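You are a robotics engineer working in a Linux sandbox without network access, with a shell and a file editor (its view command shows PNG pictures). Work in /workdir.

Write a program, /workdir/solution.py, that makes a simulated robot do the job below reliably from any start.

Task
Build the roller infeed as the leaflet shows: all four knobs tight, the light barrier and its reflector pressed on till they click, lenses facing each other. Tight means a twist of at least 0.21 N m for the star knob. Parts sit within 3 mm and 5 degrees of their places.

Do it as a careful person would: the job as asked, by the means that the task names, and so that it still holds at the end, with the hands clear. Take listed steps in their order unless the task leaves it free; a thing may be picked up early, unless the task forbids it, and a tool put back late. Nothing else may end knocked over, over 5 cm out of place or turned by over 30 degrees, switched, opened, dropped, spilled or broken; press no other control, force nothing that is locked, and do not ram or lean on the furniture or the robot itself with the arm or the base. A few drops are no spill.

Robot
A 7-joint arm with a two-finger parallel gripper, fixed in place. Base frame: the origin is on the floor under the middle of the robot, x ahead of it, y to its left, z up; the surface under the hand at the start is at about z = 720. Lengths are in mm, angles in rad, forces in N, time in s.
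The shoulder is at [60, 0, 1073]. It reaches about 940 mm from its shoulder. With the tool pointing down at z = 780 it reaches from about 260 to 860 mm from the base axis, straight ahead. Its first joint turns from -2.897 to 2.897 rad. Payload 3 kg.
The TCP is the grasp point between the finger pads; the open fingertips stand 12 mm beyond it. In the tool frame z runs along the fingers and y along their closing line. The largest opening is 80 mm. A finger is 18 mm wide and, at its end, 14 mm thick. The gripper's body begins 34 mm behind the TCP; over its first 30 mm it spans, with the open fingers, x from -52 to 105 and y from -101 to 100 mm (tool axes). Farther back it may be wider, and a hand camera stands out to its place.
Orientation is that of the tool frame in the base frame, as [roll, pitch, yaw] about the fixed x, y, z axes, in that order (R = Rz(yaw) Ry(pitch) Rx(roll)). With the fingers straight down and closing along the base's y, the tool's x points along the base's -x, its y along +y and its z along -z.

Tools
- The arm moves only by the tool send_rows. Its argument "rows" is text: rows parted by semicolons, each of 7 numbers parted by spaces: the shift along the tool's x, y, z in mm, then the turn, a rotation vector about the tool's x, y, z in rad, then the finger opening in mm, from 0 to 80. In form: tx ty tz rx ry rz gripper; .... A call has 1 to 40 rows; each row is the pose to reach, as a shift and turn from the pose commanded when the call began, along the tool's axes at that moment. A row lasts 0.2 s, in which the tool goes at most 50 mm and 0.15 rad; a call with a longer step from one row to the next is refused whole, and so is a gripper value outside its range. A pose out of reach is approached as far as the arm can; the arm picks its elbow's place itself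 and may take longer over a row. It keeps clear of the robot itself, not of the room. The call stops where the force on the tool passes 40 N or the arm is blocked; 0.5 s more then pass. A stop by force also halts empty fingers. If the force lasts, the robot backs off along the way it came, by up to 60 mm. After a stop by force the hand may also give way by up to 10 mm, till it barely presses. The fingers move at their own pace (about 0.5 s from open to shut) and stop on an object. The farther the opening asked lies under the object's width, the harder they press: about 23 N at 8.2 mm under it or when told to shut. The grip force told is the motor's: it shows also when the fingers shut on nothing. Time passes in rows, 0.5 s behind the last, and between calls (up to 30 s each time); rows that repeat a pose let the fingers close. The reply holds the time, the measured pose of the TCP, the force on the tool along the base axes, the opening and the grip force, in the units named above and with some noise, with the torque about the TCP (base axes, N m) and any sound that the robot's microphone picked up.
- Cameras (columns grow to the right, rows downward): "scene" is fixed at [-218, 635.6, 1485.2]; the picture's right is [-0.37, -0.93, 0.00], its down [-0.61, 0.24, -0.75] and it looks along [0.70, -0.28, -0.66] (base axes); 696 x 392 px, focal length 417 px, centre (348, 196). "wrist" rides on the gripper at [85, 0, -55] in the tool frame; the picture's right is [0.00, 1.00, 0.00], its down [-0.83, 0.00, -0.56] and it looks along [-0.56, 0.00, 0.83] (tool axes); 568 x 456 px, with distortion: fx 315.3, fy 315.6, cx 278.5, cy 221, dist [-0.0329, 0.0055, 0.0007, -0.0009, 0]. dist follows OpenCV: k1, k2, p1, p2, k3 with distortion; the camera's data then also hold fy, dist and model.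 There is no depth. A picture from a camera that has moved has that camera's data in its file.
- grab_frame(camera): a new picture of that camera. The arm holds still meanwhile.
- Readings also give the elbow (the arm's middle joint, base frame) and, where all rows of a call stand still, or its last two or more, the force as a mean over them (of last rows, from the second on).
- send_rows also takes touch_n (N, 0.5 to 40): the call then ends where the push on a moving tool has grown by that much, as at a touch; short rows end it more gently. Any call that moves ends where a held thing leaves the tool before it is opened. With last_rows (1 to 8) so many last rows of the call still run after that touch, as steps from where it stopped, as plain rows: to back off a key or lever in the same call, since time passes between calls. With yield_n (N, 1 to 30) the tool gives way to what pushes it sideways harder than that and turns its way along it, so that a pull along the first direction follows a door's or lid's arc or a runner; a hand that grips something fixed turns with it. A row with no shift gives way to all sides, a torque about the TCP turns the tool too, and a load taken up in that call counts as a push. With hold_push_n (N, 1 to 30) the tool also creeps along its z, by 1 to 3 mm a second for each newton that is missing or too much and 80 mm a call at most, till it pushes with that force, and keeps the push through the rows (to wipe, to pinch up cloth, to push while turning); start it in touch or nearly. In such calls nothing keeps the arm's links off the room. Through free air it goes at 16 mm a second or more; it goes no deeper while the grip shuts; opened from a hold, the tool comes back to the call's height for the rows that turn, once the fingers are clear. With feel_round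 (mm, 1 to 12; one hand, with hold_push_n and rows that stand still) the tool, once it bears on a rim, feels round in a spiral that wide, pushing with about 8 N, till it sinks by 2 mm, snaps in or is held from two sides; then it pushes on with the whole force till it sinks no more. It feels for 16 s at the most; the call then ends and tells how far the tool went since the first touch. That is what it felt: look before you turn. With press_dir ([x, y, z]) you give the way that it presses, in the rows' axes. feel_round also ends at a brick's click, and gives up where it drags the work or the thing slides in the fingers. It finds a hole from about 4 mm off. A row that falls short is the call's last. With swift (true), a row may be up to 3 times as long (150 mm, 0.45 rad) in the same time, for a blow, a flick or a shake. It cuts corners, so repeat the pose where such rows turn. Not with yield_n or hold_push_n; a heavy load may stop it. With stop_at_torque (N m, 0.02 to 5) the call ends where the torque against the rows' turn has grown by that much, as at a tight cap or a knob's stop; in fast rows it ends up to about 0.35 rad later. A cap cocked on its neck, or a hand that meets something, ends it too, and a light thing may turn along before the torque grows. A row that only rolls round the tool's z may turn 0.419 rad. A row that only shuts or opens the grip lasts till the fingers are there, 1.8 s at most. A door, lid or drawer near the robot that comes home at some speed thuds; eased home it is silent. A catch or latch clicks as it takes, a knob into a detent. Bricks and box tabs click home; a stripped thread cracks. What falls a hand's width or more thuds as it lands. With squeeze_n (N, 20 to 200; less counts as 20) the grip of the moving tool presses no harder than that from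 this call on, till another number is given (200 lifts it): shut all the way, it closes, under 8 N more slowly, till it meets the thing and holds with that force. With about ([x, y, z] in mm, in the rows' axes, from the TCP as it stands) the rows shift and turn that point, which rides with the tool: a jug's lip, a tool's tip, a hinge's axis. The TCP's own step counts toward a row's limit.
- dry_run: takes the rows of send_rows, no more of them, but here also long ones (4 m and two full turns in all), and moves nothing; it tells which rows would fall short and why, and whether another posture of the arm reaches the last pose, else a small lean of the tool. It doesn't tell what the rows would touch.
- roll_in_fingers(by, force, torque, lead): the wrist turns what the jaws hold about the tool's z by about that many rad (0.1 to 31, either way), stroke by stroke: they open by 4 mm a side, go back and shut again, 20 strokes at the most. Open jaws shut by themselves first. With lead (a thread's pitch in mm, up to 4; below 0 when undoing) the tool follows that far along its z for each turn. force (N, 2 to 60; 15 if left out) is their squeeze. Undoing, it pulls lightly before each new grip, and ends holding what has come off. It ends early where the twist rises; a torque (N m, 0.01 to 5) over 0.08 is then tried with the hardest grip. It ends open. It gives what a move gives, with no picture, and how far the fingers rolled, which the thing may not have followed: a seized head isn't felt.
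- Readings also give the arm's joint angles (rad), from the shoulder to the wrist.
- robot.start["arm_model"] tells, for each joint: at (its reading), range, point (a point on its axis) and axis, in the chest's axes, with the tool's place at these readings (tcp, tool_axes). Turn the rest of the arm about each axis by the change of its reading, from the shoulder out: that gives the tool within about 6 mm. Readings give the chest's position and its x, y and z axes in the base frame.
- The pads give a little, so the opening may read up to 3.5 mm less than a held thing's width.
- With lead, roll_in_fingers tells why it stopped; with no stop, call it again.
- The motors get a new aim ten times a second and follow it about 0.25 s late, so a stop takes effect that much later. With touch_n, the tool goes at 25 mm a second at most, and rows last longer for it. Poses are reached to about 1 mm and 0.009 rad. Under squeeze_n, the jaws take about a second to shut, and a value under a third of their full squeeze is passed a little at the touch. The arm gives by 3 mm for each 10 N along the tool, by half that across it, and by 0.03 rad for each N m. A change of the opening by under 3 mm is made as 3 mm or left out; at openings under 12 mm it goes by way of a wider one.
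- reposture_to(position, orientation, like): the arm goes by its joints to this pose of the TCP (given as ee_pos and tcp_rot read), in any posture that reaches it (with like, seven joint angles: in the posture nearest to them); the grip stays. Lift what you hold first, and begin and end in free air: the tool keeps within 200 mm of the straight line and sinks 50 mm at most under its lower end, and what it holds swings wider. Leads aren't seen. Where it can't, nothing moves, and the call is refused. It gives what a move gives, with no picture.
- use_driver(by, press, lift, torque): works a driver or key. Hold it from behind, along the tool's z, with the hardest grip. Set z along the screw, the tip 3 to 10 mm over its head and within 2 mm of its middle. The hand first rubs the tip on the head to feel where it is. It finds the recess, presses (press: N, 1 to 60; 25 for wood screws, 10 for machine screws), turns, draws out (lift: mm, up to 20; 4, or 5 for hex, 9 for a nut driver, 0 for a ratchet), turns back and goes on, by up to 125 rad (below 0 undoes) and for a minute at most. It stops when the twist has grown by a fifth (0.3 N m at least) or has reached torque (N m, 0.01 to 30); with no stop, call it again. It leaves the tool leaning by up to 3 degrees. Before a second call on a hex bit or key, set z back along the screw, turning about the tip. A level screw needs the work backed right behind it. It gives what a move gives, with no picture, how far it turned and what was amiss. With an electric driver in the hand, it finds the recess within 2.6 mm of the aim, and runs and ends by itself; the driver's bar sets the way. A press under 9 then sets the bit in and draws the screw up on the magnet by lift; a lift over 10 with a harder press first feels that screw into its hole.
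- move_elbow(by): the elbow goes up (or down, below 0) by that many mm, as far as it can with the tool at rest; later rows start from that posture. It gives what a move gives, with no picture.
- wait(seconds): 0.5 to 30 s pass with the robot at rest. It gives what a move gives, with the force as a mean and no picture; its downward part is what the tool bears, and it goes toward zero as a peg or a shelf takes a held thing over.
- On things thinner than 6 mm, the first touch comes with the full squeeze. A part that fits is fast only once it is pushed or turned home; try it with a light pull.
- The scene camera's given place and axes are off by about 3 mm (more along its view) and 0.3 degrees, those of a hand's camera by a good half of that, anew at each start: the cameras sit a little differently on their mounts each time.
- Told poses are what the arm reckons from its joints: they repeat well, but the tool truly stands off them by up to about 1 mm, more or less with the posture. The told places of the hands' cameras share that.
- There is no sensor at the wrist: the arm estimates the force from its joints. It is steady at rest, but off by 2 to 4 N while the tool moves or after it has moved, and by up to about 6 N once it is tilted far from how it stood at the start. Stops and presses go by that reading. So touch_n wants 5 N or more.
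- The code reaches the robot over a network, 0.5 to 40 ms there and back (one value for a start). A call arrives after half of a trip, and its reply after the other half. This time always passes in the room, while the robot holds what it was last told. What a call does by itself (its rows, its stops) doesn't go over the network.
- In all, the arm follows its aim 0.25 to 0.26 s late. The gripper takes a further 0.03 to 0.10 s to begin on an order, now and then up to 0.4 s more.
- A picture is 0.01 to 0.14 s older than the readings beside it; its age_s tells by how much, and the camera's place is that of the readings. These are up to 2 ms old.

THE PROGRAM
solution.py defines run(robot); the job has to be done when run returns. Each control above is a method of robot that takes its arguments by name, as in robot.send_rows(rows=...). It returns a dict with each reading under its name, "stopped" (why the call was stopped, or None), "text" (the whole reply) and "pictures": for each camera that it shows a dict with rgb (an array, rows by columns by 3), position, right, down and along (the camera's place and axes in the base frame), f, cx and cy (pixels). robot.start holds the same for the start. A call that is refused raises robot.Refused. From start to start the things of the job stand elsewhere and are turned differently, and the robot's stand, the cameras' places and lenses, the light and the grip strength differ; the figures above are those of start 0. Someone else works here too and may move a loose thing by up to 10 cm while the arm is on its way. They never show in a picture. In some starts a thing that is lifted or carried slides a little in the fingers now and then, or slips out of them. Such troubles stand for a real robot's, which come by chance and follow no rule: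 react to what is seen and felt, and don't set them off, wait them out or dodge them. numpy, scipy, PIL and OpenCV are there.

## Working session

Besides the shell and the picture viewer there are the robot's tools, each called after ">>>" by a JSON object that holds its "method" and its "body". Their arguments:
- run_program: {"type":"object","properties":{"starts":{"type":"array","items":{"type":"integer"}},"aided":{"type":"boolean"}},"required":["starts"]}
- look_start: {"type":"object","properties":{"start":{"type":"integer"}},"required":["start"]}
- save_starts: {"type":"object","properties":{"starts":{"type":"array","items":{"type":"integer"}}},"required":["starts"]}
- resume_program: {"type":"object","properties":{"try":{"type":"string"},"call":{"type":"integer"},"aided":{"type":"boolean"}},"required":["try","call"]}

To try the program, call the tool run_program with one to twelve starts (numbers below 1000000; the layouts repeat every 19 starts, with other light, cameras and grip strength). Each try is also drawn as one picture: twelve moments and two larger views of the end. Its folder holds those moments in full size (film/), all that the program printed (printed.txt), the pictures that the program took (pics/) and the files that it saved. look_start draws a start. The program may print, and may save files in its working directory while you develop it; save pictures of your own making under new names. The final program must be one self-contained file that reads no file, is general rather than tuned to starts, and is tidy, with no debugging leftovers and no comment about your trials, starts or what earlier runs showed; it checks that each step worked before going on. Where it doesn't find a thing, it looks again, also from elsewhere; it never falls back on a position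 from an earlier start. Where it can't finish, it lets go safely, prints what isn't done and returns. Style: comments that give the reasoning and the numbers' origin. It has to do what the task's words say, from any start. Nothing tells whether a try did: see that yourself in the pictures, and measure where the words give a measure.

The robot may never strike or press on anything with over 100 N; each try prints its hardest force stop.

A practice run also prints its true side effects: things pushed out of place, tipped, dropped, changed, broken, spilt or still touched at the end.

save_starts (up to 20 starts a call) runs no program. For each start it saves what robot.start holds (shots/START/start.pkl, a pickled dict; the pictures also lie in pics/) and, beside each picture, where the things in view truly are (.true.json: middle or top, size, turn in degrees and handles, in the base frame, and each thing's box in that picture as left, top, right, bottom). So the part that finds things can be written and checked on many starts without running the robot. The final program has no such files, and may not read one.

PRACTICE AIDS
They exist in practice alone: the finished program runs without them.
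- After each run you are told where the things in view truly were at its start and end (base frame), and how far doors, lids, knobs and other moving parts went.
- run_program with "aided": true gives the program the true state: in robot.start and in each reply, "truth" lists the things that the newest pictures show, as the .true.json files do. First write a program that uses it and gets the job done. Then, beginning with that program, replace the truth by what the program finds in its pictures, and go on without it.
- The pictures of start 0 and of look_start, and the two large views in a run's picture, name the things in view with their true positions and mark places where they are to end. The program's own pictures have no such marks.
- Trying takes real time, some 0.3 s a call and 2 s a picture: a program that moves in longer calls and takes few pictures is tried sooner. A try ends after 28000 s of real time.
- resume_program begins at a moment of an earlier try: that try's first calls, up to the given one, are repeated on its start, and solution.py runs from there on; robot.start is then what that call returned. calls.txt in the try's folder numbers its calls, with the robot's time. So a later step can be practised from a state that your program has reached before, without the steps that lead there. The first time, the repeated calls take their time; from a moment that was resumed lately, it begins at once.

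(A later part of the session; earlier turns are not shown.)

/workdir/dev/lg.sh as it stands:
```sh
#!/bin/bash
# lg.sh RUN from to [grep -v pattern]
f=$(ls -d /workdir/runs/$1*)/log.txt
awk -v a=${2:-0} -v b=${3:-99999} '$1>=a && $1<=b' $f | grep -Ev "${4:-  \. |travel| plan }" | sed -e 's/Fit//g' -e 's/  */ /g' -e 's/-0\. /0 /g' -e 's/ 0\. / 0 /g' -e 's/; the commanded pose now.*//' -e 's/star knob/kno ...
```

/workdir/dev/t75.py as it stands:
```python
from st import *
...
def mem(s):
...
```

```bash
cd /workdir; cat src/30_vision.py src/38_relief.py
```

```text
# ---------------------------------------------------------------------------
# Pictures: projection, colours, and fitting a shape's edges.
# ---------------------------------------------------------------------------

# Ranges of warmth, greenness and lightness (see hues), each taken from the bench top's. That
# cancels a camera's colour cast and exposure. Grey lies 0.3 below the bench in warmth.
COLOURS = {"bench": [((-0.13, 0.38), (-0.07, 0.07), (-0.9, 0.5))],  # with the rollers' board
           "grey": [((-0.55, -0.17), (-0.12, 0.05), (-9, 9))],
           "metal": [((-0.55, -0.2), (-0.12, 0.05), (-0.45, 9))],
           "black": [((-0.6, -0.06), (-0.15, 0.1), (-9, -0.45)),
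                     ((-0.6, 0.1), (-0.15, 0.1), (-9, -1.15)),  # too dark to have a hue
                     ((-0.55, -0.2), (-0.12, 0.05), (-9, -0.15))],  # with the lamp's sheen
           "green": [((-9, -0.12), (0.1, 9), (-9, 9))],
           "yellow": [((0.4, 9), (0.17, 9), (-9, 9))],
           "red": [((0.1, 9), (-9, -0.24), (-9, 9))],
           "blue": [((-9, -0.55), (-0.3, 0.12), (-9, 9))]}


def hues(rgb):
    """Warmth, greenness and lightness. As logarithms, the first two don't change in a shadow."""
    red, green, blue = np.log(cv2.GaussianBlur(np.float32(rgb), (0, 0), 0.8) + 4).transpose(2, 0, 1)
    return np.dstack([red - blue, green - (red + blue) / 2, (red + green + blue) / 3])


class Camera:
    """What is learnt about a camera: how it truly sits on its mount, and how it shows the bench."""

    def __init__(self):
        self.mount, self.tint = np.eye(4), None

    def learn_tint(self, views):
        """The bench is the common colour that is 0.3 warmer than the common grey."""
        seen = np.concatenate([hues(v.rgb)[::3, ::3, :2].reshape(-1, 2) for v in views])
        counts, warmth = np.histogram(seen[np.abs(seen[:, 1]) < 0.12, 0], 150, (-0.5, 1))
        counts = ndimage.gaussian_filter1d(counts.astype(float), 3)
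        self.tint = np.array([warmth[30 + np.argmax(counts[30:] * counts[:-30])], 0])
        for width in (0.12, 0.06, 0.04):
            self.tint = np.median(seen[(np.abs(seen - self.tint) < (0.08, width)).all(1)], axis=0)


def told_pose(picture):
    """The camera's pose as the robot tells it; its axes come rounded."""
    axes = np.c_[picture["right"], picture["down"], picture["along"]]
    return pose(picture["position"], Rotation.from_matrix(axes).as_matrix())


class View:
    """One picture with its camera's pose and lens, and the hand's pose when it was taken."""

    def __init__(self, picture, camera, tool=None, blinds=()):
        self.rgb = np.asarray(picture["rgb"])[..., :3]
        self.size = np.array(self.rgb.shape[1::-1])
        self.focal = np.array([picture["f"], picture.get("fy", picture["f"])])
        self.centre = np.array([picture["cx"], picture["cy"]])
        self.dist = np.asarray(picture.get("dist", np.zeros(5)), float)
        self.told, self.camera, self.tool = told_pose(picture), camera, tool
        self.blinds = list(blinds)  # (shape, pose) of what rides in front of the lens
        self.shades = {}

    def tones(self):
        """Brightness and two colour differences: linear in the pixels, so blur doesn't move an edge."""
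        red, green, blue = np.float32(self.rgb).transpose(2, 0, 1)
        return np.dstack([(red + green + blue) / 3, red - blue, green - (red + blue) / 2])

    @property
    def pose(self):
        return self.told @ self.camera.mount

    @property
    def eye(self):
        return self.pose[:3, 3]

    def project(self, points):
        """Pixels of points in the base frame (OpenCV's distortion model)."""
        if len(points) > 50000:  # in portions, to spare memory
            return np.concatenate([self.project(some) for some in np.array_split(points, 2)])
        local = apply(inverse(self.pose), points)
        depth = np.maximum(local[..., 2], 1e-3)
        x, y = (local[..., 0] / depth).clip(-2, 2), (local[..., 1] / depth).clip(-2, 2)
        k1, k2, p1, p2, k3 = self.dist
        r2 = x * x + y * y
        gain = 1 + r2 * (k1 + r2 * (k2 + r2 * k3)) + 2 * (p1 * y + p2 * x)
        return np.stack([x * gain + p2 * r2, y * gain + p1 * r2], -1) * self.focal + self.centre

    def within(self, pixels, margin=3):
        return ((pixels >= margin) & (pixels <= self.size - 1 - margin)).all(-1)

    def hidden(self, points, others=()):
        return hidden(points, self.eye, [*self.blinds, *others])

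    def outline(self, *things):
        """The mask that these (shape, pose) fill."""
        mask = np.zeros(self.rgb.shape[:2], np.uint8)
        for shape, T in things:
            for prism in shape.solids:
                rims = self.project(apply(T, np.stack([prism.low, prism.high])))
                low, high = np.round(rims * 8).astype(np.int32)
                walls = np.stack([low, np.roll(low, -1, 0), np.roll(high, -1, 0), high], 1)
                for face in (low, high, *walls):
                    cv2.fillPoly(mask, [face], 1, shift=3)
        return mask

    def clear(self, others=()):
        """The mask of what is neither a finger nor one of these things."""
        return 1 - cv2.dilate(self.outline(*self.blinds, *others), np.ones((5, 5), np.uint8))

    def depths(self, things):
        """For each pixel, how far off the nearest of these (shape, pose) is; 5 m where there is none."""
        nearest = np.full(self.rgb.shape[:2], 5000, np.float32)
        for shape, T in things:
            points = apply(T, shape.skin(1.4))
            pixels = self.project(points)
            inside = self.within(pixels, 0)
            column, row = np.rint(pixels[inside]).astype(int).T
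            np.minimum.at(nearest, (row, column), np.linalg.norm(points[inside] - self.eye, axis=1))
        return cv2.erode(nearest, np.ones((5, 5), np.uint8))  # closes the gaps between the points

    def shade(self, colour):
        """For each pixel, from 0 to 1, how well it has this colour."""
        if colour not in self.shades:
            seen = hues(self.rgb) - np.r_[self.camera.tint, 0].astype(np.float32)
            bench = (np.abs(seen[..., :2]) < (0.08, 0.04)).all(2)
            light = np.median(seen[..., 2])
            if bench.mean() > 0.01:  # all that shows of it may lie in deep shade
                light = max(np.median(seen[..., 2][bench]), light - 0.4)
            seen[..., 2] -= light
            room = [(np.minimum(seen - low, high - seen) / np.float32([0.08, 0.04, 0.2])).min(2)
                    for low, high in np.float32(COLOURS[colour]).transpose(0, 2, 1)]
            self.shades[colour] = np.uint8(255 * (0.5 + np.max(room, axis=0)).clip(0, 1))
        return self.shades[colour] / np.float32(255)

    def solid(self, colour):
        """Like shade, but a sensor's housing is taken as a whole, with its lens."""
        shade = self.shade(colour)
        if colour in ("red", "blue"):
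            for rim in cv2.findContours(np.uint8(shade > 0.5), cv2.RETR_EXTERNAL, cv2.CHAIN_APPROX_SIMPLE)[0]:
                cv2.fillConvexPoly(shade, cv2.convexHull(rim), 1)
        return shade


def sample(image, pixels):
    """Bilinear values of an image at an array of pixel positions."""
    grid = np.asarray(pixels, np.float32)
    flat = grid.reshape(-1, 2)
    rows = np.resize(flat, (-(-len(flat) // 512), 512, 2))  # remap limits a row's length
    values = cv2.remap(image, rows[..., 0], rows[..., 1], cv2.INTER_LINEAR,
                       borderMode=cv2.BORDER_REPLICATE)
    return values.reshape(-1, *image.shape[2:])[:len(flat)].reshape(*grid.shape[:-1], *image.shape[2:])


def edge_matches(view, shape, T, reach, others=(), by_colour=False):
    """Searches across each visible edge of the shape for that edge in the picture.

    Returns the shape's points, the pixels found for them, the edges' normals in the picture,
    and how many points were tried.
    """
    eye = apply(inverse(T), view.eye)
    mm_per_pixel = max(np.linalg.norm(eye - shape.middle), 60) / view.focal[0]
    points, run, out = shape.edge_points(eye, 4 * mm_per_pixel)
    world = apply(T, points)
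    pixels = view.project(world)
    keep = view.within(pixels, reach + 3)
    keep[keep] = ~view.hidden(apply(T, points + 0.6 * out)[keep], others)
    points, run, out, pixels = points[keep], run[keep], out[keep], pixels[keep]
    if not len(points):
        return points, pixels, pixels, 0
    along = unit(view.project(apply(T, points + 0.1 * run)) - pixels)
    normal = along[:, ::-1] * [1, -1]
    outward = ((view.project(apply(T, points + 0.1 * out)) - pixels) * normal).sum(1)
    normal *= np.where(outward < 0, -1, 1)[:, None]
    steps = np.arange(-reach - 3, reach + 3.01, 0.5)
    grid = (pixels[:, None, None] + steps[None, :, None, None] * normal[:, None, None]
            + np.array([-1.0, 0, 1])[None, None, :, None] * along[:, None, None])
    if by_colour:
        # Only the outer outline counts: there the part's colour ends.
        rim = sample(view.outline((shape, T)).astype(np.float32), pixels + 2.5 * normal) < 0.3
        total = np.cumsum(sample(view.solid(shape.colour), grid).mean(2), axis=1)
        strength = (2 * total[:, 5:-7] - total[:, :-12] - total[:, 10:-2]) / 5 * rim[:, None]
        least, tried = 0.3, int(rim.sum())
    else:
        profile = sample(view.tones, grid).mean(2)
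        strength = np.linalg.norm(profile[:, 8:-4] - profile[:, 4:-8], axis=2)
        least, tried = 6.0, len(points)  # grain leaves about 2 grey levels here
    steps = steps[6:-6]
    peak = np.zeros(strength.shape, bool)
    peak[:, 1:-1] = (strength[:, 1:-1] >= strength[:, :-2]) & (strength[:, 1:-1] > strength[:, 2:])
    best = (strength * peak * np.exp(-0.5 * (steps / reach) ** 2)).argmax(1).clip(1, len(steps) - 2)
    row = np.arange(len(best))
    before, top, after = (strength[row, best + k] for k in (-1, 0, 1))
    offset = steps[best] + 0.25 * (after - before) / np.maximum(2 * top - before - after, 1e-6)
    good = peak[row, best] & (top > least)
    return points[good], (pixels + offset[:, None] * normal)[good], normal[good], tried


def settle(residuals, start, spread, scale):
    """Robust Gauss-Newton: least pixel residuals, with each unknown held to 0 +- its spread.

    Errors along one edge go together, so a point counts as if it were good to only 1 px.
    """
    x, spread = np.array(start, float), np.asarray(spread, float)
    probes = np.diag(np.minimum(spread, 1) * 1e-3)
    for _ in range(4):
        r = residuals(x)
        J = np.stack([(residuals(x + h) - r) / h.sum() for h in probes], 1)
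        weight = 1 / (1 + (r / scale) ** 2) ** 2
        normal = J.T @ (J * weight[:, None]) + np.diag(spread ** -2)
        x -= np.linalg.solve(normal, J.T @ (weight * r) + x / spread ** 2)
    return x


def misses(view, T, matches):
    points, pixels, normal, _ = matches
    return ((view.project(apply(T, points)) - pixels) * normal).sum(1)


# The rounds of a fit: how many pixels each searches across an edge, and whether by colour alone.
COARSE = ((16, True), (10, True), (5, True), (3, False), (2, False), (2, False))
FINE = ((6, False), (4, False), (3, False), (2, False), (2, False))
WIDE = ((10, False), *FINE)
Fit = collections.namedtuple("Fit", "pose share tried")


def fit(views, shape, T, spread, pivot=None, rounds=COARSE, others=()):
    """Fits a shape's pose to pictures, from the guess T.

    `spread` says how far the guess may be off (3 shifts, 3 turns) in the axes of `pivot`, by
    default the base's axes at the part's middle.
    """
    pivot = shift(*apply(T, shape.middle)) if pivot is None else pivot
    rest, x = inverse(pivot) @ T, np.zeros(6)
    views = [v for v in views if v.within(v.project(apply(T, shape.probes[1]))).any()]
    if not views:
        return Fit(T, 0.0, 0)

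    def placed(x):
        return pivot @ nudge(x) @ rest

    for reach, by_colour in rounds:
        found = [edge_matches(v, shape, placed(x), reach, others, by_colour) for v in views]

        def residuals(x):
            return np.concatenate([misses(v, placed(x), m) for v, m in zip(views, found)])

        x = settle(residuals, x, spread, 0.6 * reach)
    return agreement(views, shape, placed(x), others)


def agreement(views, shape, T, others=()):
    """The share of the shape's visible edge points that lie on an edge in the pictures, and their number."""
    found = [edge_matches(v, shape, T, 2, others) for v in views]
    tried = sum(m[3] for m in found)
    return Fit(T, sum((np.abs(misses(v, T, m)) < 0.9).sum() for v, m in zip(views, found)) / max(tried, 1), tried)


# ---------------------------------------------------------------------------
# What stands in the way: heights over the bench, on a grid in the base frame.
# ---------------------------------------------------------------------------

CELL = 2.0
GRID_CORNER, GRID_SIZE = np.array([-500.0, -1100.0]), (800, 1100)  # covers all that the arm reaches
GRID = GRID_CORNER + CELL * np.indices(GRID_SIZE, np.float32).transpose(1, 2, 0)
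# The leaflets are tents of card. Stereo shows them leaning back by 31 degrees, 262 mm high.
LEAFLET_SLOPE, TALLEST = np.tan(np.radians(59)), 280.0


def cells(points):
    index = np.rint((points[..., :2] - GRID_CORNER) / CELL).astype(int).clip(0, np.array(GRID_SIZE) - 1)
    return index[..., 0], index[..., 1]


def grown(grid, by):
    size = 2 * int(round(by / CELL)) + 1
    form = cv2.MORPH_ELLIPSE if size < 30 else cv2.MORPH_RECT  # wide ellipses are slow
    return cv2.dilate(grid, cv2.getStructuringElement(form, (size, size)))


def stereo(left, right, known):
    """Points on whatever has texture and isn't known, from two views side by side."""
    width, height = left.size
    focal, base = left.focal[0], right.eye - left.eye
    down = unit(np.cross(left.pose[:3, 2], base))
    u, v = np.meshgrid(np.arange(width), np.arange(height))
    rays = np.dstack([(u - width / 2) / focal, (v - height / 2) / focal, np.ones(u.shape)]) @ np.array(
        [unit(base), down, np.cross(unit(base), down)])
    greys, usable = [], []
    for view in (left, right):
        pixels = view.project(view.eye + 100 * rays)
        greys.append(sample(cv2.GaussianBlur(view.rgb.mean(2, np.float32), (0, 0), 0.7), pixels).astype(np.uint8))
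        usable.append(view.within(pixels) & (sample(cv2.erode(view.clear(known), np.ones((11, 11))), pixels) > 0))
    matcher = cv2.StereoSGBM_create(0, 64, 7, P1=200, P2=1600, disp12MaxDiff=1, uniquenessRatio=15,
                                    speckleWindowSize=150, speckleRange=1, mode=cv2.STEREO_SGBM_MODE_HH)
    padded = [cv2.copyMakeBorder(grey, 0, 0, 64, 0, cv2.BORDER_REPLICATE) for grey in greys]
    disparity = matcher.compute(*padded)[:, 64:] / 16
    textured = np.abs(cv2.Sobel(greys[0], cv2.CV_32F, 1, 0)) / 8 > 3  # grey levels a pixel: over the grain
    good = (disparity > 5) & textured & usable[0] & usable[1][v, (u - disparity).astype(int).clip(0, width - 1)]
    return left.eye + rays[good] * (focal * np.linalg.norm(base) / disparity[good])[:, None]


def bench_behind(views, points, known=(), inset=1):
    """For each point, in how many views the bench's colour, or a known thing, shows there."""
    count = np.zeros(len(points), int)
    for view in views:
        mask = (np.uint8(view.shade("bench") > 0.5) | view.outline(*known)) & view.clear()
        pixels = view.project(points)
        inside = view.within(pixels)
        if inside.any():
            count[inside] += sample(cv2.erode(mask, np.ones((2 * inset + 1,) * 2)), pixels[inside]) > 0
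    return count


def leaflet_heights(points, bare):
    """Heights of the leaflets, of which stereo gives only the print.

    Each is the best vote for a foot line. It runs on till the bench shows bare, and what lies
    behind its ridge counts as just as high.
    """
    heights = np.zeros(GRID_SIZE, np.float32)
    points = points[(points[:, 2] > TABLE + 60) & (points[:, 2] < TABLE + TALLEST)][::3]
    while len(points) > 100:
        back = (points[:, 2] - TABLE) / LEAFLET_SLOPE
        votes = []
        for angle in np.radians(np.arange(360)):
            way = np.array([np.cos(angle), np.sin(angle)])
            counts, edges = np.histogram(points[:, :2] @ way - back, 400, (0, 1600))
            counts = np.convolve(counts, [1, 2, 1], "same") / 2
            votes.append((counts.max(), edges[counts.argmax()] + 2, way))
        count, foot, way = max(votes, key=lambda vote: vote[0])
        if count < 100:
            break
        along = np.array([-way[1], way[0]])
        off, at = np.abs(points[:, :2] @ way - back - foot), points[:, :2] @ along
        line = np.median(at[off < 6]) + np.arange(-450, 451, CELL)
        open_bench = bare[cells(line[:, None] * along + (foot + 25) * way)]
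        low = line[(line < line[225]) & open_bench].max(initial=line[0])
        high = line[(line > line[225]) & open_bench].min(initial=line[-1])
        ramp = ((GRID @ way - foot) * LEAFLET_SLOPE).clip(0, TALLEST)
        if high - low > 100 and points[off < 6, 2].std() > 25:  # not a sliver, nor a low heap
            heights = np.maximum(heights, ramp * (np.abs(GRID @ along - (low + high) / 2) < (high - low) / 2))
        points = points[(off > 25) | (np.abs(at - (low + high) / 2) > (high - low) / 2 + 25) & (off > 6)]
    return heights.astype(np.float32)


def inland(bare):
    """For each cell, how far it lies within the rim of the bench top as seen."""
    _, labels, sizes, _ = cv2.connectedComponentsWithStats(np.uint8(bare))
    rim = cv2.convexHull(cv2.findNonZero(np.uint8(labels == 1 + sizes[1:, cv2.CC_STAT_AREA].argmax())))
    return CELL * cv2.distanceTransform(cv2.fillConvexPoly(np.zeros(GRID_SIZE, np.uint8), rim, 1), cv2.DIST_L2, 5)


def clutter_heights(points, bare):
    """Heights of the other things. A true surface gives several points in each 10 mm cube.

    Plain faces give no stereo: what covers the bench counts as high as the points near it, up to 50 mm.
    """
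    points = points[(points[:, 2] > TABLE + 20) & (points[:, 2] < TABLE + TALLEST)]
    _, cube, count = np.unique(points // 10, axis=0, return_inverse=True, return_counts=True)
    points = points[count[cube] >= 6]
    heights = np.zeros(GRID_SIZE, np.float32)
    np.maximum.at(heights, cells(points), points[:, 2] - TABLE)
    covered = cv2.morphologyEx(np.uint8(~bare & (inland(bare) > 24)), cv2.MORPH_OPEN, np.ones((7, 7)))
    heights *= grown(covered, 12)
    return np.maximum(heights, np.minimum(grown(heights, 100), 50) * covered)
```

```bash
cd /workdir; cat src/35_search.py; cat dev/x_log.py dev/t75.py
```

```text
# ---------------------------------------------------------------------------
# Searching for a part whose pose isn't known.
# ---------------------------------------------------------------------------

class Volume:
    """A box of cells over the bench, each with the share of the views that show a colour there.

    A view says nothing about the cells behind a known thing, nor about those before one of that colour.
    """

    def __init__(self, views, colour, region, cell, known=()):
        self.origin, size = region
        self.cell, self.corner = cell, np.array([-size[0] / 2, -size[1] / 2, cell / 2])
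        self.count = (np.array(size) // cell).astype(int)
        points = apply(self.origin, self.corner + cell * np.indices(self.count).reshape(3, -1).T)
        votes, voters = np.zeros((2, len(points)))
        alike = [thing for thing in known if thing[0].colour in (colour, "metal" if colour == "grey" else colour)]
        for view in views:
            pixels = view.project(points)
            inside = view.within(pixels)
            if inside.any():
                shade, depth = sample(np.dstack([view.solid(colour), view.depths(known) * view.clear(alike)]),
                                      pixels[inside]).T
                shown = np.linalg.norm(points[inside] - view.eye, axis=1) < depth
                votes[inside] += shade * shown
                voters[inside] += shown
        # A cell that no view shows counts as half filled.
        self.filled = (((votes + 0.1) / (voters + 0.2)) ** 2).reshape(self.count)

    def peaks(self, height, most):
        """Places at that height which are fuller than their surroundings."""
        layer = self.filled[..., int(min(height // self.cell, self.count[2] - 1))]
        spot = ndimage.gaussian_filter(layer, 6 / self.cell) - ndimage.gaussian_filter(layer, 22 / self.cell)
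        found = np.argwhere((spot == ndimage.maximum_filter(spot, 5)) & (spot > 0.08))
        found = found[np.argsort(-spot[tuple(found.T)])[:most]]
        return np.c_[self.corner[:2] + self.cell * found, np.full(len(found), height)]

    def score(self, shape, axes, middles):
        """How full each pose of the shape is, less how full the shell round it is.

        The shell counts half, as the cells behind a part look full too.
        """
        means = []
        for probes in shape.probes:
            points = (probes - shape.middle) @ axes.transpose(0, 2, 1) + middles[:, None]
            index = np.rint((points - self.corner) / self.cell).astype(int).clip(0, self.count - 1)
            filled = self.filled[index[..., 0], index[..., 1], index[..., 2]]
            means.append(np.where(points[..., 2] > -2, filled, 0).mean(1))
        return means[0] - means[1] / 2

    def search(self, shape, rests, anchor=None):
        """Likely (score, pose) of a shape, the best first: lying in one of these ways or, with none, anyhow.

        Its anchor is tried on every peak at many turns. The best turn of each sector then climbs
        by steps along and about the shape's own axes.
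        """
        lever = shape.middle - (shape.probes[0].mean(0) if anchor is None else anchor)
        if rests:
            yaws = Rotation.from_rotvec(np.outer(np.radians(np.arange(0, 360, 7.5)), Z)).as_matrix()
            tries = [((yaws @ rest[:3, :3]).reshape(8, -1, 3, 3), place) for rest in rests
                     for place in self.peaks(apply(rest, shape.middle - lever)[2], 40)]
        else:
            jitter = Rotation.from_rotvec(np.random.default_rng(0).uniform(-0.7, 0.7, (16, 3))).as_matrix()
            sectors = Rotation.create_group("O").as_matrix()[:, None] @ jitter
            tries = [(sectors, place) for height in range(10, self.cell * self.count[2], 12)
                     for place in self.peaks(height, 5)]
        if not tries:
            return []
        axes, middles = [], []
        for sectors, place in tries:
            turns = sectors.reshape(-1, 3, 3)
            scores = self.score(shape, turns, place + turns @ lever).reshape(len(sectors), -1)
            axes += list(sectors[np.arange(len(sectors)), scores.argmax(1)])
            middles += [place] * len(sectors)
        axes = np.array(axes)
        middles = middles + axes @ lever
        scores = self.score(shape, axes, middles)
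        for size in np.geomspace(max(shape.radius / 3, 8), 1.5, 10):
            for move in np.r_[np.eye(6), -np.eye(6)] * size:
                shifts, turns = axes @ move[:3], axes @ move[3:] / shape.radius
                if rests:
                    shifts, turns = shifts * (X + Y), turns * Z
                k = np.flatnonzero(np.linalg.norm(shifts + turns * shape.radius, axis=1) > size / 2)
                if len(k):
                    tried = Rotation.from_rotvec(turns[k]).as_matrix() @ axes[k], middles[k] + shifts[k]
                    new = self.score(shape, *tried)
                    up = new > scores[k]
                    axes[k[up]], middles[k[up]], scores[k[up]] = tried[0][up], tried[1][up], new[up]
            keep = np.argsort(-scores)[:max(len(scores) * 2 // 3, 250)]
            axes, middles, scores = axes[keep], middles[keep], scores[keep]
        return [(score, self.origin @ pose(middle - turned @ shape.middle, turned))
                for score, turned, middle in zip(scores, axes, middles) if score > 0.25]


def rivals(shape, scored, places, ways):
    """Sorts poses into groups that claim the same place, each with its few different attitudes."""
    groups, tops = [], []
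    for score, T in scored:
        k = next((k for k, group in enumerate(groups) if shape.overlaps(T, shape, group[0])), None)
        if k is None and len(groups) < places:
            groups.append([T])
            tops.append(score)
        elif k is not None and len(groups[k]) < ways and score > 0.65 * tops[k]:
            moved = [shift(*apply(U, shape.middle) - apply(T, shape.middle)) @ T for U in groups[k]]
            if all(shape.apart(M, U) > min(0.09 * shape.radius, 4.5) for M, U in zip(moved, groups[k])):
                groups[k].append(T)
    return groups


LYING = (8, 8, 4, 0.01, 0.01, 0.3)  # how far a guess may be off for a part on the bench
ANYHOW = (8, 8, 8, 0.3, 0.3, 0.3)
# True fits put 0.7 to 1.0 of their edge points on an edge; look-alikes reach about 0.6. Less will
# do to bear out a pose that is known: some edges fade in a flat light, or against their own colour.
FAIR, GOOD, SURE = 0.45, 0.55, 0.7


def locate(views, kind, region, known, most, anyhow=False, hunches=()):
    """Up to so many fits of parts of this kind in the region, other than the known things.

    `hunches` are more groups of poses to try, for parts that their colour doesn't give away.
    """
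    shape, spread, found = kind.shape, ANYHOW if anyhow else LYING, []
    volume = Volume(views, shape.colour, region, 3 if anyhow else 4, known)
    scored = volume.search(shape, None if anyhow else kind.looks)
    for group, rounds in [*((group, COARSE) for group in rivals(shape, scored, most + 3, 12 if anyhow else 6)),
                          *((group, WIDE) for group in hunches)]:
        fits = [fit(views, shape, T, spread, rounds=rounds, others=known) for T in group]
        for vector in np.random.default_rng(0).normal(0, 0.2, (12 * anyhow, 3)):  # a near miss may be turned wrong
            best = max(fits, key=lambda f: f.share)
            if 0.4 < best.share < SURE:
                T = turned_about(best.pose, apply(best.pose, shape.middle), vector)
                fits.append(fit(views, shape, T, spread, others=known))
        fits = [f for f in fits if convincing(f, 2 * shape.radius) and credible(views, shape, f, known)]
        if fits:
            found.append(max(fits, key=lambda f: f.share))
        if sum(f.share > SURE for f in distinct(shape, found)) >= most:
            break
    return distinct(shape, found)[:most]


def convincing(found, least):
    """Whether a fit with at least so many points agrees better than it might by chance."""
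    return found.tried > least and found.share > GOOD + found.tried ** -0.5


def credible(views, shape, found, known, least=GOOD):
    """Whether a fit lies on edges, has the right colour and keeps out of the known things."""
    return (found.share > least and coloured(views, shape, found.pose, known) > 0.5
            and not any(shape.overlaps(found.pose, *thing, share=0.25) for thing in known))


def distinct(shape, fits):
    """The fits, the best first, without those that overlap a better one."""
    kept = []
    for f in sorted(fits, key=lambda f: -f.share):
        if not any(shape.overlaps(f.pose, shape, other.pose) for other in kept):
            kept.append(f)
    return kept


def coloured(views, shape, T, others=()):
    """The share of the shape's visible bulk that has its colour in the pictures."""
    points, seen = apply(T, shape.probes[0]), [np.zeros(1)]
    for view in views:
        pixels = view.project(points)
        shown = view.within(pixels) & ~view.hidden(points, others)
        if shown.any():
            seen.append(sample(view.solid(shape.colour), pixels[shown]))
    return np.concatenate(seen).mean()


def locate_frame(views, region, cell):
    """The frame's best fit. Its two ends differ only in the notches, so both are tried."""
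    poses = Volume(views, FRAME.colour, region, cell).search(FRAME, [np.eye(4)], anchor=np.array([0, 74, 30]))

    def best(guesses):
        return max((fit(views, FRAME, T, (15, 15, 1, 0.003, 0.003, 0.1), rounds=WIDE) for T in guesses),
                   key=lambda f: f.share ** 3 * f.tried)

    if not poses:
        raise Setback("nothing looks like the frame")
    rough = best(T for group in rivals(FRAME, poses, 4, 3) for T in group).pose
    return best(rough @ shift(x) @ turn(Z * a) for x in np.arange(-60, 61, 15) for a in (0, HALF))


def pushed_poses(views, assembly, T):
    """Poses within 11 cm of T on the bench at which the members of an assembly have their colours."""
    steps, yaws = np.arange(-110, 111, 5.0), np.arange(-4, 5) * 0.08
    shifts = np.stack(np.meshgrid(steps, steps, [0], indexing="ij"), -1)
    scores = np.zeros((len(yaws), len(steps), len(steps)))
    for (k, yaw), view, (shape, U) in itertools.product(enumerate(yaws), views, assembly.members):
        inner, shell = (apply(T @ turn(Z * yaw) @ U, probes[:40]) for probes in shape.probes)
        filled = [sample(view.solid(shape.colour), view.project(points + shifts)).mean(2) for points in (inner, shell)]
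        scores[k] += filled[0] - filled[1] / 2
    peaks = np.argwhere(scores == ndimage.maximum_filter(scores, 3))
    peaks = peaks[np.argsort(-scores[tuple(peaks.T)])[:6]]
    return [shift(steps[i], steps[j]) @ T @ turn(Z * yaws[k]) for k, i, j in peaks]


def calibrate(far, near, camera, frame):
    """Finds how the camera sits on its mount, together with the frame's pose, from views all round.

    The camera's spreads are the task's 3 mm and 0.3 degrees. The frame is held on the bench top, or
    its height would trade off against the camera's. The far views lead, as the same error is fewer
    pixels there.
    """
    def placed(x):
        camera.mount = nudge(x[6:])
        return level(frame) @ nudge(x[:6])

    def residuals(x):
        T = placed(x)
        return np.concatenate([misses(v, T, m) for v, m in zip(views, found)])

    spread = np.array([5, 5, 0.1, 0.003, 0.003, 0.02, 3, 3, 3, 0.005, 0.005, 0.005])
    for x in [0 * spread, *np.random.default_rng(0).normal(0, spread / 2, (8, 12))]:
        for views, reach in [*((far, r) for r in (8, 5, 3)), *((far + near, r) for r in (8, 5, 3, 2, 2))]:
            found = [edge_matches(v, FRAME, placed(x), reach) for v in views]
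            x = settle(residuals, x, spread, 0.6 * reach)
        # Only now are the notches sharp enough to be sure which end is which.
        best = max((agreement(near, FRAME, placed(x) @ turn(Z * a)) for a in (0, HALF)), key=lambda f: f.share)
        if best.share > 0.8:
            return best.pose
    raise Setback("the pictures of the frame don't agree")


def patch(view, T, centre, a, b, others):
    """Pixels of a small rectangle on a part's face, or None if the face is turned away or hidden."""
    steps = np.linspace(-1, 1, 5)
    points = apply(T, [centre + i * a + j * b for i in steps for j in steps])
    outward = T[:3, :3] @ unit(np.cross(a, b))
    pixels = view.project(points)
    facing = outward @ unit(view.eye - points[12])
    if facing > 0.35 and view.within(pixels).all() and not view.hidden(points + outward, others).any():
        return pixels
    return None


def marks_agree(view, kind, T, others):
    """Whether a picture bears out that a sensor's lens and socket are where this pose has them.

    The lens is the one spot that lacks the housing's colour. The socket is a shaded pit in its end.
    """
    depth, height = kind.shape.corners[:, 1:].max(0)
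    for side, z in itertools.product((1, -1), (LENS_HEIGHT, height - LENS_HEIGHT)):
        pixels = patch(view, T, np.array([0, side * depth, z]), 4 * Z * side, 5 * X, others)
        if pixels is not None:
            if (sample(view.shade(kind.shape.colour), pixels).mean() < 0.5) != (side > 0 and z == LENS_HEIGHT):
                return False
    for side, z in ((-1, 0), (1, height)):
        parts = [patch(view, T, np.array([0, y, z]), 3.5 * X * side, w * Y, others)
                 for y, w in ((0, 1.5), (depth - 2.2, 0.6), (2.2 - depth, 0.6))]
        if all(p is not None for p in parts):
            middle, *rim = (np.log(sample(np.float32(view.rgb.max(2)), p).mean() + 4) for p in parts)
            if (abs(middle - np.mean(rim)) > 0.12) != (side < 0):
                return False
    return True




# ---- development wrapper ----
import pickle, time, traceback
np.set_printoptions(suppress=True, precision=2, linewidth=220)
RESUME = None
UNTIL = None
class Proxy:
    def __init__(s, robot):
        s.r, s.n, s.f, s.t0, s.start, s.Refused, s.truth, s.metas = robot, 0, open('log.txt', 'w'), time.time(), robot.start, robot.Refused, None, []
        s.clock = 0; s.spent = collections.Counter()
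    def log(s, *a):
        if time.time() - s.t0 > 2400: raise TimeoutError('watchdog')
        print('%4d %4.0f %4.0f' % (s.n, time.time() - s.t0, s.clock), *a, file=s.f, flush=True)
    def __getattr__(s, name):
        def call(**k):
            t = time.time(); o = getattr(s.r, name)(**k); s.spent[name] += time.time() - t; s.n += 1; s.last = o; s.clock = o.get('clock', s.clock)
            if o.get('truth'): s.truth = o['truth']
            if name != 'grab_frame':
                extra = o['text'].split(']]')[-1].replace('\n', ' ')[:170]
                rows = k.pop('rows', '')
                s.log('  .', name[:4], rows.count(';') + 1, {a: b for a, b in k.items() if a not in ('press_dir', 'like', 'position', 'orientation')} or '', o['ee_pos'], 'F', o['force'], 'Tz', o['ft_torque'][2], 'gap', o['finger_gap'], 'q3 %.2f' % o['joint angles'][2], extra)
            return o
        return call
def short(x):
    if isinstance(x, np.ndarray) and x.shape == (4, 4): return str(np.r_[x[:3, 3], turn_of(x)])
    if isinstance(x, Move): return 'Move(hold %s w%.0f take %s leave %s goal %s lean %.0f %s)' % (short(x.hold.pose), x.hold.width, x.take, x.leave, short(x.goal), np.degrees(angle_between((x.goal @ x.hold.pose)[:3, 2], -Z)), 'SEAT' if x.seated else 'stop')
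    if isinstance(x, Part): return '%s@%s' % (x.kind.name, x.middle.round(1))
    if isinstance(x, Seat): return 'seat%d' % [s is x for s in SEATS].index(True)
    if isinstance(x, Fit): return 'Fit(%.2f/%d)' % x[1:]
    if isinstance(x, (tuple, list)): return '[' + ' '.join(map(short, x[:4])) + ']'
    if isinstance(x, (float, np.floating)): return '%.2f' % x
    if isinstance(x, View): return 'v%d' % x.n
    return '' if callable(x) else str(x)[:60]
plain_run, plain_look = run, Bench.look
def run(robot):
    P = Proxy(robot); G = globals(); fits = []; jobs = []
    def look(self):
        v = plain_look(self); v.n = P.n; v.truth = P.last.get('truth')
        p = {k: x for k, x in P.last['pictures']['wrist'].items() if k != 'rgb'}; j = jobs[0]
        with open('views.pkl', 'ab') as f:
            pickle.dump(dict(p, n=P.n, tool=self.arm.tool, gap=self.arm.gap, truth=v.truth, mount=self.camera.mount, tint=self.camera.tint, frame=self.frame, mounted=len(self.mounted),
                loose=[(q.kind.name, q.pose) for q in self.loose], held=j.part and ([q is j.part for q in self.loose].index(True), j.hold.pose)), f)
        return v
    Bench.look = look
    def true_of(part):
        ts = [t for t in P.truth or [] if t['name'] == part.kind.name]
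        if not ts: return ''
        t = min(ts, key=lambda t: np.linalg.norm(t['centre'] - part.middle))
        return 'truth off %s yaw %s tilt %s' % ((part.middle - t['centre']).round(1), t['yaw'], t['tilt'])
    plain_agreement = agreement
    def agree(*a, **k):
        f = plain_agreement(*a, **k); fits.append(f); return f
    G['agreement'] = agree
    def spy(cls, name, after=None):
        plain = getattr(cls, name)
        def wrapped(self, *a, **k):
            n0 = len(fits); before = self.hold.pose if name == 'see_hold' else a[0].pose if name in ('confirm', 'read_marks') else None
            try: r = plain(self, *a, **k)
            except Exception as e:
                P.log(name, short(a), 'RAISED', repr(e), short(fits[n0:][-4:])); raise
            P.log(name, short(a), '->', short(r), (short(fits[n0:][:1] + fits[n0:][-1:]) + 'x%d' % (len(fits) - n0)) if len(fits) > n0 else '', after(self, a, r, before) if after else ''); del fits[:]
            return r
        setattr(cls, name, wrapped)
    spy(Bench, 'confirm', lambda s, a, r, b: 'moved %s %s' % (six_of(inverse(b) @ a[0].pose), true_of(a[0])))
    spy(Bench, 'read_marks', lambda s, a, r, b: 'turned %s' % turn_of(inverse(b) @ a[0].pose))
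    spy(Bench, 'frame_in', lambda s, a, r, b: 'd %s' % (six_of(inverse(s.frame) @ r) * [1, 1, 1, 1e3, 1e3, 1e3]))
    spy(Bench, 'find_missing', lambda s, a, r, b: 'missing %s; last %s' % ([k.name for k in KINDS if s.missing(k)], [(short(p), p.pose[2, :3].round(2), true_of(p)) for p in s.loose[-1:]]))
    spy(Bench, 'search'); spy(Bench, 'review', lambda s, a, r, b: len(s.loose)); spy(Bench, 'explore', lambda s, a, r, b: six_of(s.camera.mount))
    spy(Job, 'see_hold', lambda s, a, r, b: 'slid %s %s' % (six_of(inverse(s.hold.pose) @ b), true_of(s.part)))
    spy(Bench, 'travel', lambda s, a, r, b: 'err %s' % (six_of(inverse(s.arm.aim) @ s.arm.tool) * [1, 1, 1, 1e3, 1e3, 1e3]))
    spy(Job, 'plan'); spy(Job, 'lower', lambda s, a, r, b: 'off %s' % six_of(inverse(a[0]) @ s.arm.tool @ inverse(s.hold.pose)))
    spy(Job, 'feel_in'); spy(Job, 'click_on'); spy(Job, 'stroke'); spy(Job, 'lift'); spy(Job, 'start_thread'); spy(Job, 'free_turn', lambda s, a, r, b: len(r))
    spy(Job, 'see_star', lambda s, a, r, b: 'yaw %.0f %s' % (np.degrees(bearing(a[0].pose[:3, 0])) % 72, true_of(a[0])))
    plain_fill, plain_init = Job.fill, Job.__init__
    def init(self, r):
        plain_init(self, r); jobs.append(self)
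    Job.__init__ = init
    def fill(self, seat):
        b = self.bench; P.log('=== FILL', short(seat), seat.kind.name)
        pickle.dump(dict(n=P.n, frame=b.frame, mount=b.camera.mount, tint=b.camera.tint, fixed=b.fixed.astype(np.float16), spots=b.spots, mounted=len(b.mounted), loose=[(p.kind.name, p.pose) for p in b.loose], opening=b.arm.opening, aim=b.arm.aim, camera=b.arm.camera, linkage=b.arm.linkage.__dict__), open('state%02d.pkl' % len(b.mounted), 'wb'))
        plain_fill(self, seat)
    Job.fill = fill
    if RESUME:
        S = pickle.load(open(RESUME, 'rb')); P.n = S['n']
        class A(Arm):
            def __init__(a, r):
                a.robot, a.linkage = r, Linkage.__new__(Linkage); a.linkage.__dict__.update(S['linkage']); a.camera = S['camera']
                a.do(r.send_rows, rows='0 0 0 0 0 0 %s' % S['opening']); a.opening = S['opening']
        G['Arm'] = A
        def build(self):
            b = self.bench; b.frame, b.camera.mount, b.camera.tint, b.fixed, b.spots = S['frame'], S['mount'], S['tint'], S['fixed'].astype(np.float32), S['spots']
            b.mounted = SEATS[:S['mounted']]; b.loose = [Part({k.name: k for k in KINDS}[n], T) for n, T in S['loose']]
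            if 'experiment' in G: return experiment(self, P)
            for seat in SEATS[S['mounted']:UNTIL]: self.fill(seat)
        Job.build = build
    try: plain_run(P)
    except Exception: print(traceback.format_exc()[-900:])
    print('calls', P.n, 'real %.0f' % (time.time() - P.t0), 'sim %.0f' % P.clock, {k[:4]: round(v) for k, v in P.spent.items()})
from st import *
import resource,sys
def mem(s):
    print('%-14s now %4.0f MB peak %4.0f MB  t %.1f'%(s,cur,resource.getrusage(resource.RUSAGE_SELF).ru_maxrss/1024,time.process_time()),flush=True)
A=views_of(sys.argv[1]); ns=sorted(A)[:24]; mem('loaded')
b=Job(Fake()).bench; V=[view_of(A[n]) for n in ns]
for v in V: v.camera=b.camera
pairs=list(zip(V[0:20:2],V[1:20:2])); views=[l for l,_ in pairs]; b.frame=A[ns[0]]['frame']; mem('views')
b.camera.learn_tint(views); mem('tint')
b.frame=level(locate_frame(views,(b.facing(),(700,600,55)),5).pose); mem('frame')
b.map_fixed(pairs); mem('map')
b.frame=calibrate(views,V[20:],b.camera,b.frame); mem('calib')
b.find_missing(views,b.whole()); mem('find'); print(len(b.loose))
b.map_fixed(pairs); mem('map')
r=Job(Fake()); r.bench=b
for k in range(15): 
    b.mounted=SEATS[:0]; p=r.plan([q for q in b.loose if q.kind is SEATS[k].kind],SEATS[k])
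mem('plans')
```

```bash
cd /workdir; cat runs/049_start140/printed.txt; grep -n "FILL" runs/049_start140/log.txt; W=210 dev/lg.sh 049_start140 0 9999 | awk '/FILL seat7/,/FILL seat9/' | head -120
```

```text
guide rail: it didn't go home
guide rail: it didn't go home
guide rail: it didn't go home
guide rail: it didn't go home
guide rail: it didn't go home
guide rail: it didn't go home
The roller infeed is built.
calls 841 real 2220 sim 1966 {'grab': 171, 'send': 1270, 'repo': 4}
44:  52  633   64 === FILL seat0 roller
72:  68  670  102 === FILL seat1 roller
101:  85  700  139 === FILL seat2 roller
130: 102  730  177 === FILL seat3 roller
159: 119  762  215 === FILL seat4 roller
188: 136  794  254 === FILL seat5 roller
219: 153  829  294 === FILL seat6 end stop
250: 170  860  330 === FILL seat7 guide rail
361: 239 1030  517 === FILL seat8 guide rail
471: 307 1211  701 === FILL seat9 star knob
594: 405 1404  949 === FILL seat10 star knob
743: 520 1635 1235 === FILL seat11 star knob
893: 636 1869 1516 === FILL seat12 star knob
1043: 752 2106 1801 === FILL seat13 reflector
1106: 788 2150 1866 === FILL seat14 light barrier
170 === FILL seat7 guide rail
173 confirm [guide rail@[484.8 272.5 733.9] [v173]] -> True [(0.74/407) (0.68/395)]x17 moved [-0.52 -0.2 0 0 0. 0 ] truth off [ 23.8 -29.5 -0.1] yaw -51.0 tilt 0
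175 confirm [guide rail@[483.4 274. 734. ] [v173 v175]] -> True [(0.71/735) (0.74/462)]x17 moved [-2.04 -0.11 0 0. 0 0 ] truth off [ 22.4 -28. 0 ] yaw -51.0 tilt 0
178 lift [14 Move(hold [ 0 -14. 28. 3.14 0 0. ] w4 take 20 leave 20 goal [618.36 473.34 765.83 0 0. -0.86] lean 0 SEAT)] -> True 
180 see_hold [v180]  [(0.74/335) (0.81/336)]x16 slid [-1.04 -0.28 -1.33 -0.01 0.01 0 ] truth off [ 23.3 -27.1 1. ] yaw -50.0 tilt 0
180 frame_in [v180] -> [586.92 396.11 719.87 0 0. -0.86] [(0.88/903) (0.88/903)]x1 d [-0.87 -0.18 0.09 0.41 -0.06 0.13]
182 see_hold [v182]  [(0.77/338) (0.73/339)]x16 slid [-0.46 0.04 -0.49 0 0 0. ] truth off [ 22.6 -26.7 0.9] yaw -49.0 tilt 1
182 frame_in [v182] -> [587.05 396.08 720.39 0 0 -0.86] [(0.89/823) (0.89/823)]x1 d [-0.76 -0.11 0.61 -0.47 -2.62 -0.03]
185 lower [[617.73 473.95 766.3 0 0 -0.86] 0]  off [-0.45 0.33 10.85 0 0 0 ]
187 feel_in [10] -> False 
188 lift [11 Move(hold [ 0 -14. 28. 3.14 0 0. ] w4 take 20 leave 20 goal [618.36 473.34 765.83 0 0. -0.86] lean 0 SEAT)] -> True 
190 see_hold [v190]  [(0.74/337) (0.75/341)]x16 slid [-0.09 -0.51 -0.17 0 0. 0 ] truth off [ 23.1 -26.4 1.3] yaw -50.0 tilt 1
190 frame_in [v190] -> [587.02 396.36 720.03 0 0 -0.86] [(0.85/888) (0.85/888)]x1 d [-1. 0.06 0.25 0.76 -0.73 0.52]
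192 see_hold [v192]  [(0.85/339) (0.84/338)]x16 slid [ 0.5 0.36 0.79 0.01 0 0 ] truth off [ 22.7 -27.2 0.1] yaw -50.0 tilt 0
192 frame_in [v192] -> [586.91 396.25 720.17 0 0 -0.86] [(0.90/780) (0.90/780)]x1 d [-0.98 -0.1 0.39 0.59 -1.9 -0.25]
195 lower [[617.6 474.06 766.18 0 0 -0.86] 0]  off [-0.2 0.17 10.41 0 0 0. ]
197 feel_in [10] -> False 
198 lift [11 Move(hold [ 1.18 -14.22 26.98 -3.13 -0.01 0.01] w4 take None leave 20 goal [618.36 473.34 765.83 0 0. -0.86] lean 1 SEAT)] -> True 
204 see_hold [v204]  [(0.84/337) (0.86/336)]x16 slid [ 0.06 0.15 0.03 0 0 0 ] truth off [ 22.7 -27. 0.8] yaw -50.0 tilt 0
204 frame_in [v204] -> [587.09 396.14 719.96 0 0 -0.86] [(0.86/866) (0.86/866)]x1 d [-0.18 0.31 0.18 0.52 -0.62 4.37]
206 see_hold [v206]  [(0.84/340) (0.84/338)]x16 slid [-0.23 -0.16 -0.24 0 0. 0 ] truth off [ 22.5 -26.9 0.4] yaw -49.0 tilt 0
206 frame_in [v206] -> [586.96 396.04 720.31 0 0 -0.86] [(0.87/784) (0.87/784)]x1 d [-0.18 0.15 0.53 0.72 -1.86 1.17]
209 lower [[617.65 473.84 766.33 0 0 -0.86] 0]  off [-0.52 0.75 10.15 0 0 0. ]
211 feel_in [10] -> False 
212 lift [11 Move(hold [ 0.78 -14.37 27.59 -3.14 0 0.01] w4 take None leave 20 goal [617.83 473.52 765.83 0 0. -0.86] lean 1 SEAT)] -> True 
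214 see_hold [v214]  [(0.80/338) (0.79/337)]x16 slid [ 0.46 -0.17 0.62 0.01 0 0 ] truth off [34. 6.4 0.5] yaw 11.0 tilt 0
216 see_hold [v216]  [(0.79/333) (0.79/334)]x16 slid [-0.21 0.35 -0.2 0 0 0 ] truth off [34.2 6.6 0.8] yaw 11.0 tilt 0
218 lower [[670. 130. 720. 0 0. 0.19] 1.50]  off [ 0.43 -0.39 -0.02 0 0 0 ]
221 confirm [guide rail@[670.9 130.1 733.9] [v221]] -> True [(0.81/332) (0.79/333)]x17 moved [ 0.95 -0.06 0 0 0 0 ] truth off [34.9 7.1 -0.1] yaw 11.0 tilt 0
224 confirm [guide rail@[424.3 225.4 733.9] [v224]] -> True [(0.90/398) (0.89/401)]x17 moved [ 1.19 0.64 0 0 0 0 ] truth off [-0.7 0.4 -0.1] yaw 132.0 tilt 0
226 confirm [guide rail@[424.1 225.3 734. ] [v224 v226]] -> True [(0.84/877) (0.83/475)]x17 moved [ 0.08 0.17 0.01 0 0 0 ] truth off [-0.9 0.3 0 ] yaw 132.0 tilt 0
229 lift [14 Move(hold [ 0 -14. 20. 0 3.14 0 ] w4 take 20 leave 20 goal [617.83 473.52 765.83 0 0. -0.86] lean 0 SEAT)] -> True 
231 see_hold [v231]  [(0.93/345) (0.94/346)]x2 slid [0.29 0.25 0.06 0 0. 0.01] truth off [ 1.2 -1.1 0.4] yaw -49.0 tilt 0
231 frame_in [v231] -> [587.81 395.8 719.97 0 0 -0.86] [(0.94/570) (0.94/570)]x1 d [ 0.55 0.63 0.19 -1.62 0.12 0.93]
233 see_hold [v233]  [(0.90/344) (0.82/341)]x16 slid [-0.15 0.21 -0.26 0 0 0 ] truth off [ 1.7 -1. 0 ] yaw -49.0 tilt 0
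233 frame_in [v233] -> [587.82 395.47 719.7 0 0 -0.86] [(0.90/496) (0.90/496)]x1 d [ 0.81 0.43 -0.08 1.24 -0.89 4.84]
236 lower [[618.24 473.33 765.81 0 0 -0.86] 0]  off [ 0.51 0.12 0.27 0 0 0. ]
239 confirm [guide rail@[618.4 473.4 779.8] [v239]] -> True [(0.97/468) (0.97/468)]x13 moved [ 0.09 0.19 0 0. 0 0 ] truth off [ 1.4 -0.6 -0.2] yaw -49.0 tilt 0
239 === FILL seat8 guide rail
242 confirm [guide rail@[671.6 129.5 733.9] [v242]] -> True [(0.69/416) (0.74/406)]x17 moved [ 0.48 -0.72 0 0 0 0. ] truth off [35.6 6.5 -0.1] yaw 11.0 tilt 0
244 confirm [guide rail@[643.3 124.3 734. ] [v242 v244]] -> True [(0.71/761) (0.90/465)]x17 moved [-28.73 0.17 0.01 0 0 0. ] truth off [ 7.3 1.3 0 ] yaw 11.0 tilt 0
247 lift [14 Move(hold [ 0 -14. 20. 0 3.14 0 ] w4 take 20 leave 20 goal [505.38 377.29 765.77 0 0 2.28] lean 0 SEAT)] -> True 
249 see_hold [v249]  [(0.79/347) (0.78/358)]x16 slid [ 0.19 -0.26 0.34 0 0 0. ] truth off [-4. 5.3 -0.4] yaw 130.0 tilt 0
249 frame_in [v249] -> [586.52 395.75 720.09 0 0 -0.86] [(0.89/671) (0.89/671)]x1 d [-0.24 -0.38 0.31 -1.91 -4.46 0.71]
251 see_hold [v251]  [(0.76/350) (0.78/356)]x16 slid [-0.35 -0.32 -0.49 0 0 0 ] truth off [-4.1 5.6 0.2] yaw 131.0 tilt 0
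251 frame_in [v251] -> [587.03 396.59 720.07 0 0 -0.86] [(0.86/572) (0.86/572)]x1 d [-0.55 0.55 0.28 -2.6 -1.36 4.62]
254 lower [[505.58 377.82 766.19 0 0. 2.28] 0]  off [0.36 0.11 9.8 0 0. 0 ]
256 feel_in [10] -> False 
257 lift [11 Move(hold [ 0 -14. 20. 0 3.14 0 ] w4 take 20 leave 20 goal [505.38 377.29 765.77 0 0 2.28] lean 0 SEAT)] -> True 
259 see_hold [v259]  [(0.79/349) (0.80/355)]x16 slid [-0.31 0.19 -0.42 0 0. 0 ] truth off [-4.4 5.4 0.5] yaw 131.0 tilt 0
259 frame_in [v259] -> [586.51 395.78 720.07 0 0 -0.86] [(0.89/636) (0.89/636)]x1 d [-0.27 -0.36 0.29 -1.84 -3.61 0.53]
261 see_hold [v261]  [(0.74/351) (0.79/358)]x16 slid [-0.1 -0.1 -0.03 0 0 0 ] truth off [-4.9 6.2 0.4] yaw 131.0 tilt 0
261 frame_in [v261] -> [586.97 396.82 720.1 0 0 -0.86] [(0.87/566) (0.87/566)]x1 d [-0.76 0.67 0.32 -2.96 -0.88 4.49]
264 lower [[505.56 378.06 766.27 0 0. 2.28] 0]  off [ 0.09 -0.57 9.95 0 0 0. ]
266 feel_in [10] -> False 
267 lift [11 Move(hold [ -0.44 -13.41 19.45 0 3.14 0 ] w4 take None leave 20 goal [505.38 377.29 765.77 0 0 2.28] lean 0 SEAT)] -> True 
273 see_hold [v273]  [(0.75/351) (0.79/356)]x16 slid [-0.02 0.4 -0.19 0 0 0 ] truth off [-5. 5.5 0.1] yaw 130.0 tilt 0
273 frame_in [v273] -> [586.35 395.59 720.31 0 0 -0.86] [(0.89/643) (0.89/643)]x1 d [0 -0.45 0.53 -2.08 -3.58 0.22]
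275 see_hold [v275]  [(0.75/346) (0.79/355)]x16 slid [-0.06 0 0 0 0 0 ] truth off [-4.4 5.4 0.3] yaw 130.0 tilt 0
275 frame_in [v275] -> [586.93 396.47 719.96 0 0 -0.86] [(0.87/570) (0.87/570)]x1 d [-0.3 0.57 0.18 -3.27 -0.52 3.46]
278 lower [[505.54 377.69 766.17 0 0. 2.28] 0]  off [-0.37 -0.12 9.86 0 0. -0.01]
280 feel_in [10] -> False 
281 lift [11 Move(hold [ -0.84 -13.51 19. 0 3.14 0 ] w4 take None leave 20 goal [505.14 377.26 765.77 0 0 2.28] lean 0 SEAT)] -> True 
283 see_hold [v283]  [(0.92/345) (0.92/345)]x2 slid [-0.1 0.48 -0.24 0 0 0 ] truth off [ 7.5 -2.8 0.6] yaw -19.0 tilt 0
285 see_hold [v285]  [(0.86/344) (0.84/353)]x16 slid [-0.04 0.36 -0.16 0 0 0 ] truth off [ 7.9 -2.5 0.7] yaw -19.0 tilt 0
287 lower [[460. 280. 720. 0 0. -0.34] 1.50]  off [ 0.74 0.4 0.65 0 0 0 ]
290 confirm [guide rail@[453.7 282.3 734. ] [v290]] -> True [(0.85/469) (0.93/338)]x17 moved [-6.72 0.14 0.01 0 0. 0 ] truth off [ 0.7 -0.7 0 ] yaw -19.0 tilt 0
293 confirm [guide rail@[453.4 282.4 734. ] [v293]] -> True [(0.90/401) (0.90/404)]x17 moved [-0.34 -0.01 0 0 0. 0 ] truth off [ 0.4 -0.6 0 ] yaw -19.0 tilt 0
295 confirm [guide rail@[453.6 282.5 734. ] [v293 v295]] -> True [(0.93/875) (0.96/471)]x17 moved [ 0.19 0.09 0 0 0 0 ] truth off [ 0.6 -0.5 0 ] yaw -19.0 tilt 0
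298 lift [14 Move(hold [ 0 -14. 20. 0 3.14 0 ] w4 take 20 leave 20 goal [505.14 377.26 765.77 0 0 2.28] lean 0 SEAT)] -> True 
300 see_hold [v300]  [(0.80/357) (0.75/354)]x16 slid [-1.14 -0.69 -1.35 0 0 0 ] truth off [0 0.9 0.3] yaw 131.0 tilt 0
300 frame_in [v300] -> [586.53 395.94 720.46 0 0 -0.86] [(0.89/675) (0.89/675)]x1 d [-0.15 -0.08 0.68 -1.86 -3.64 -0.47]
302 see_hold [v302]  [(0.81/351) (0.81/351)]x16 slid [ 0.68 0.21 0.92 0 0 0 ] truth off [-0.8 1. -0.2] yaw 131.0 tilt 0
302 frame_in [v302] -> [587. 396.46 720.03 0 0 -0.86] [(0.89/553) (0.89/553)]x1 d [-0.24 0.62 0.25 -3.07 -0.88 3.31]
304 lower [[505.59 377.7 766.21 0 0. 2.28] 0]  off [ 0.41 -0.69 -0.1 0 0 0 ]
307 confirm [guide rail@[505.1 378.5 779. ] [v307]] -> True [(0.80/468) (0.80/468)]x13 moved [ 0.98 0.17 -1.11 0.02 -0.01 0 ] truth off [-0.9 0.5 -1. ] yaw 131.0 tilt 0
307 === FILL seat9 knob
```

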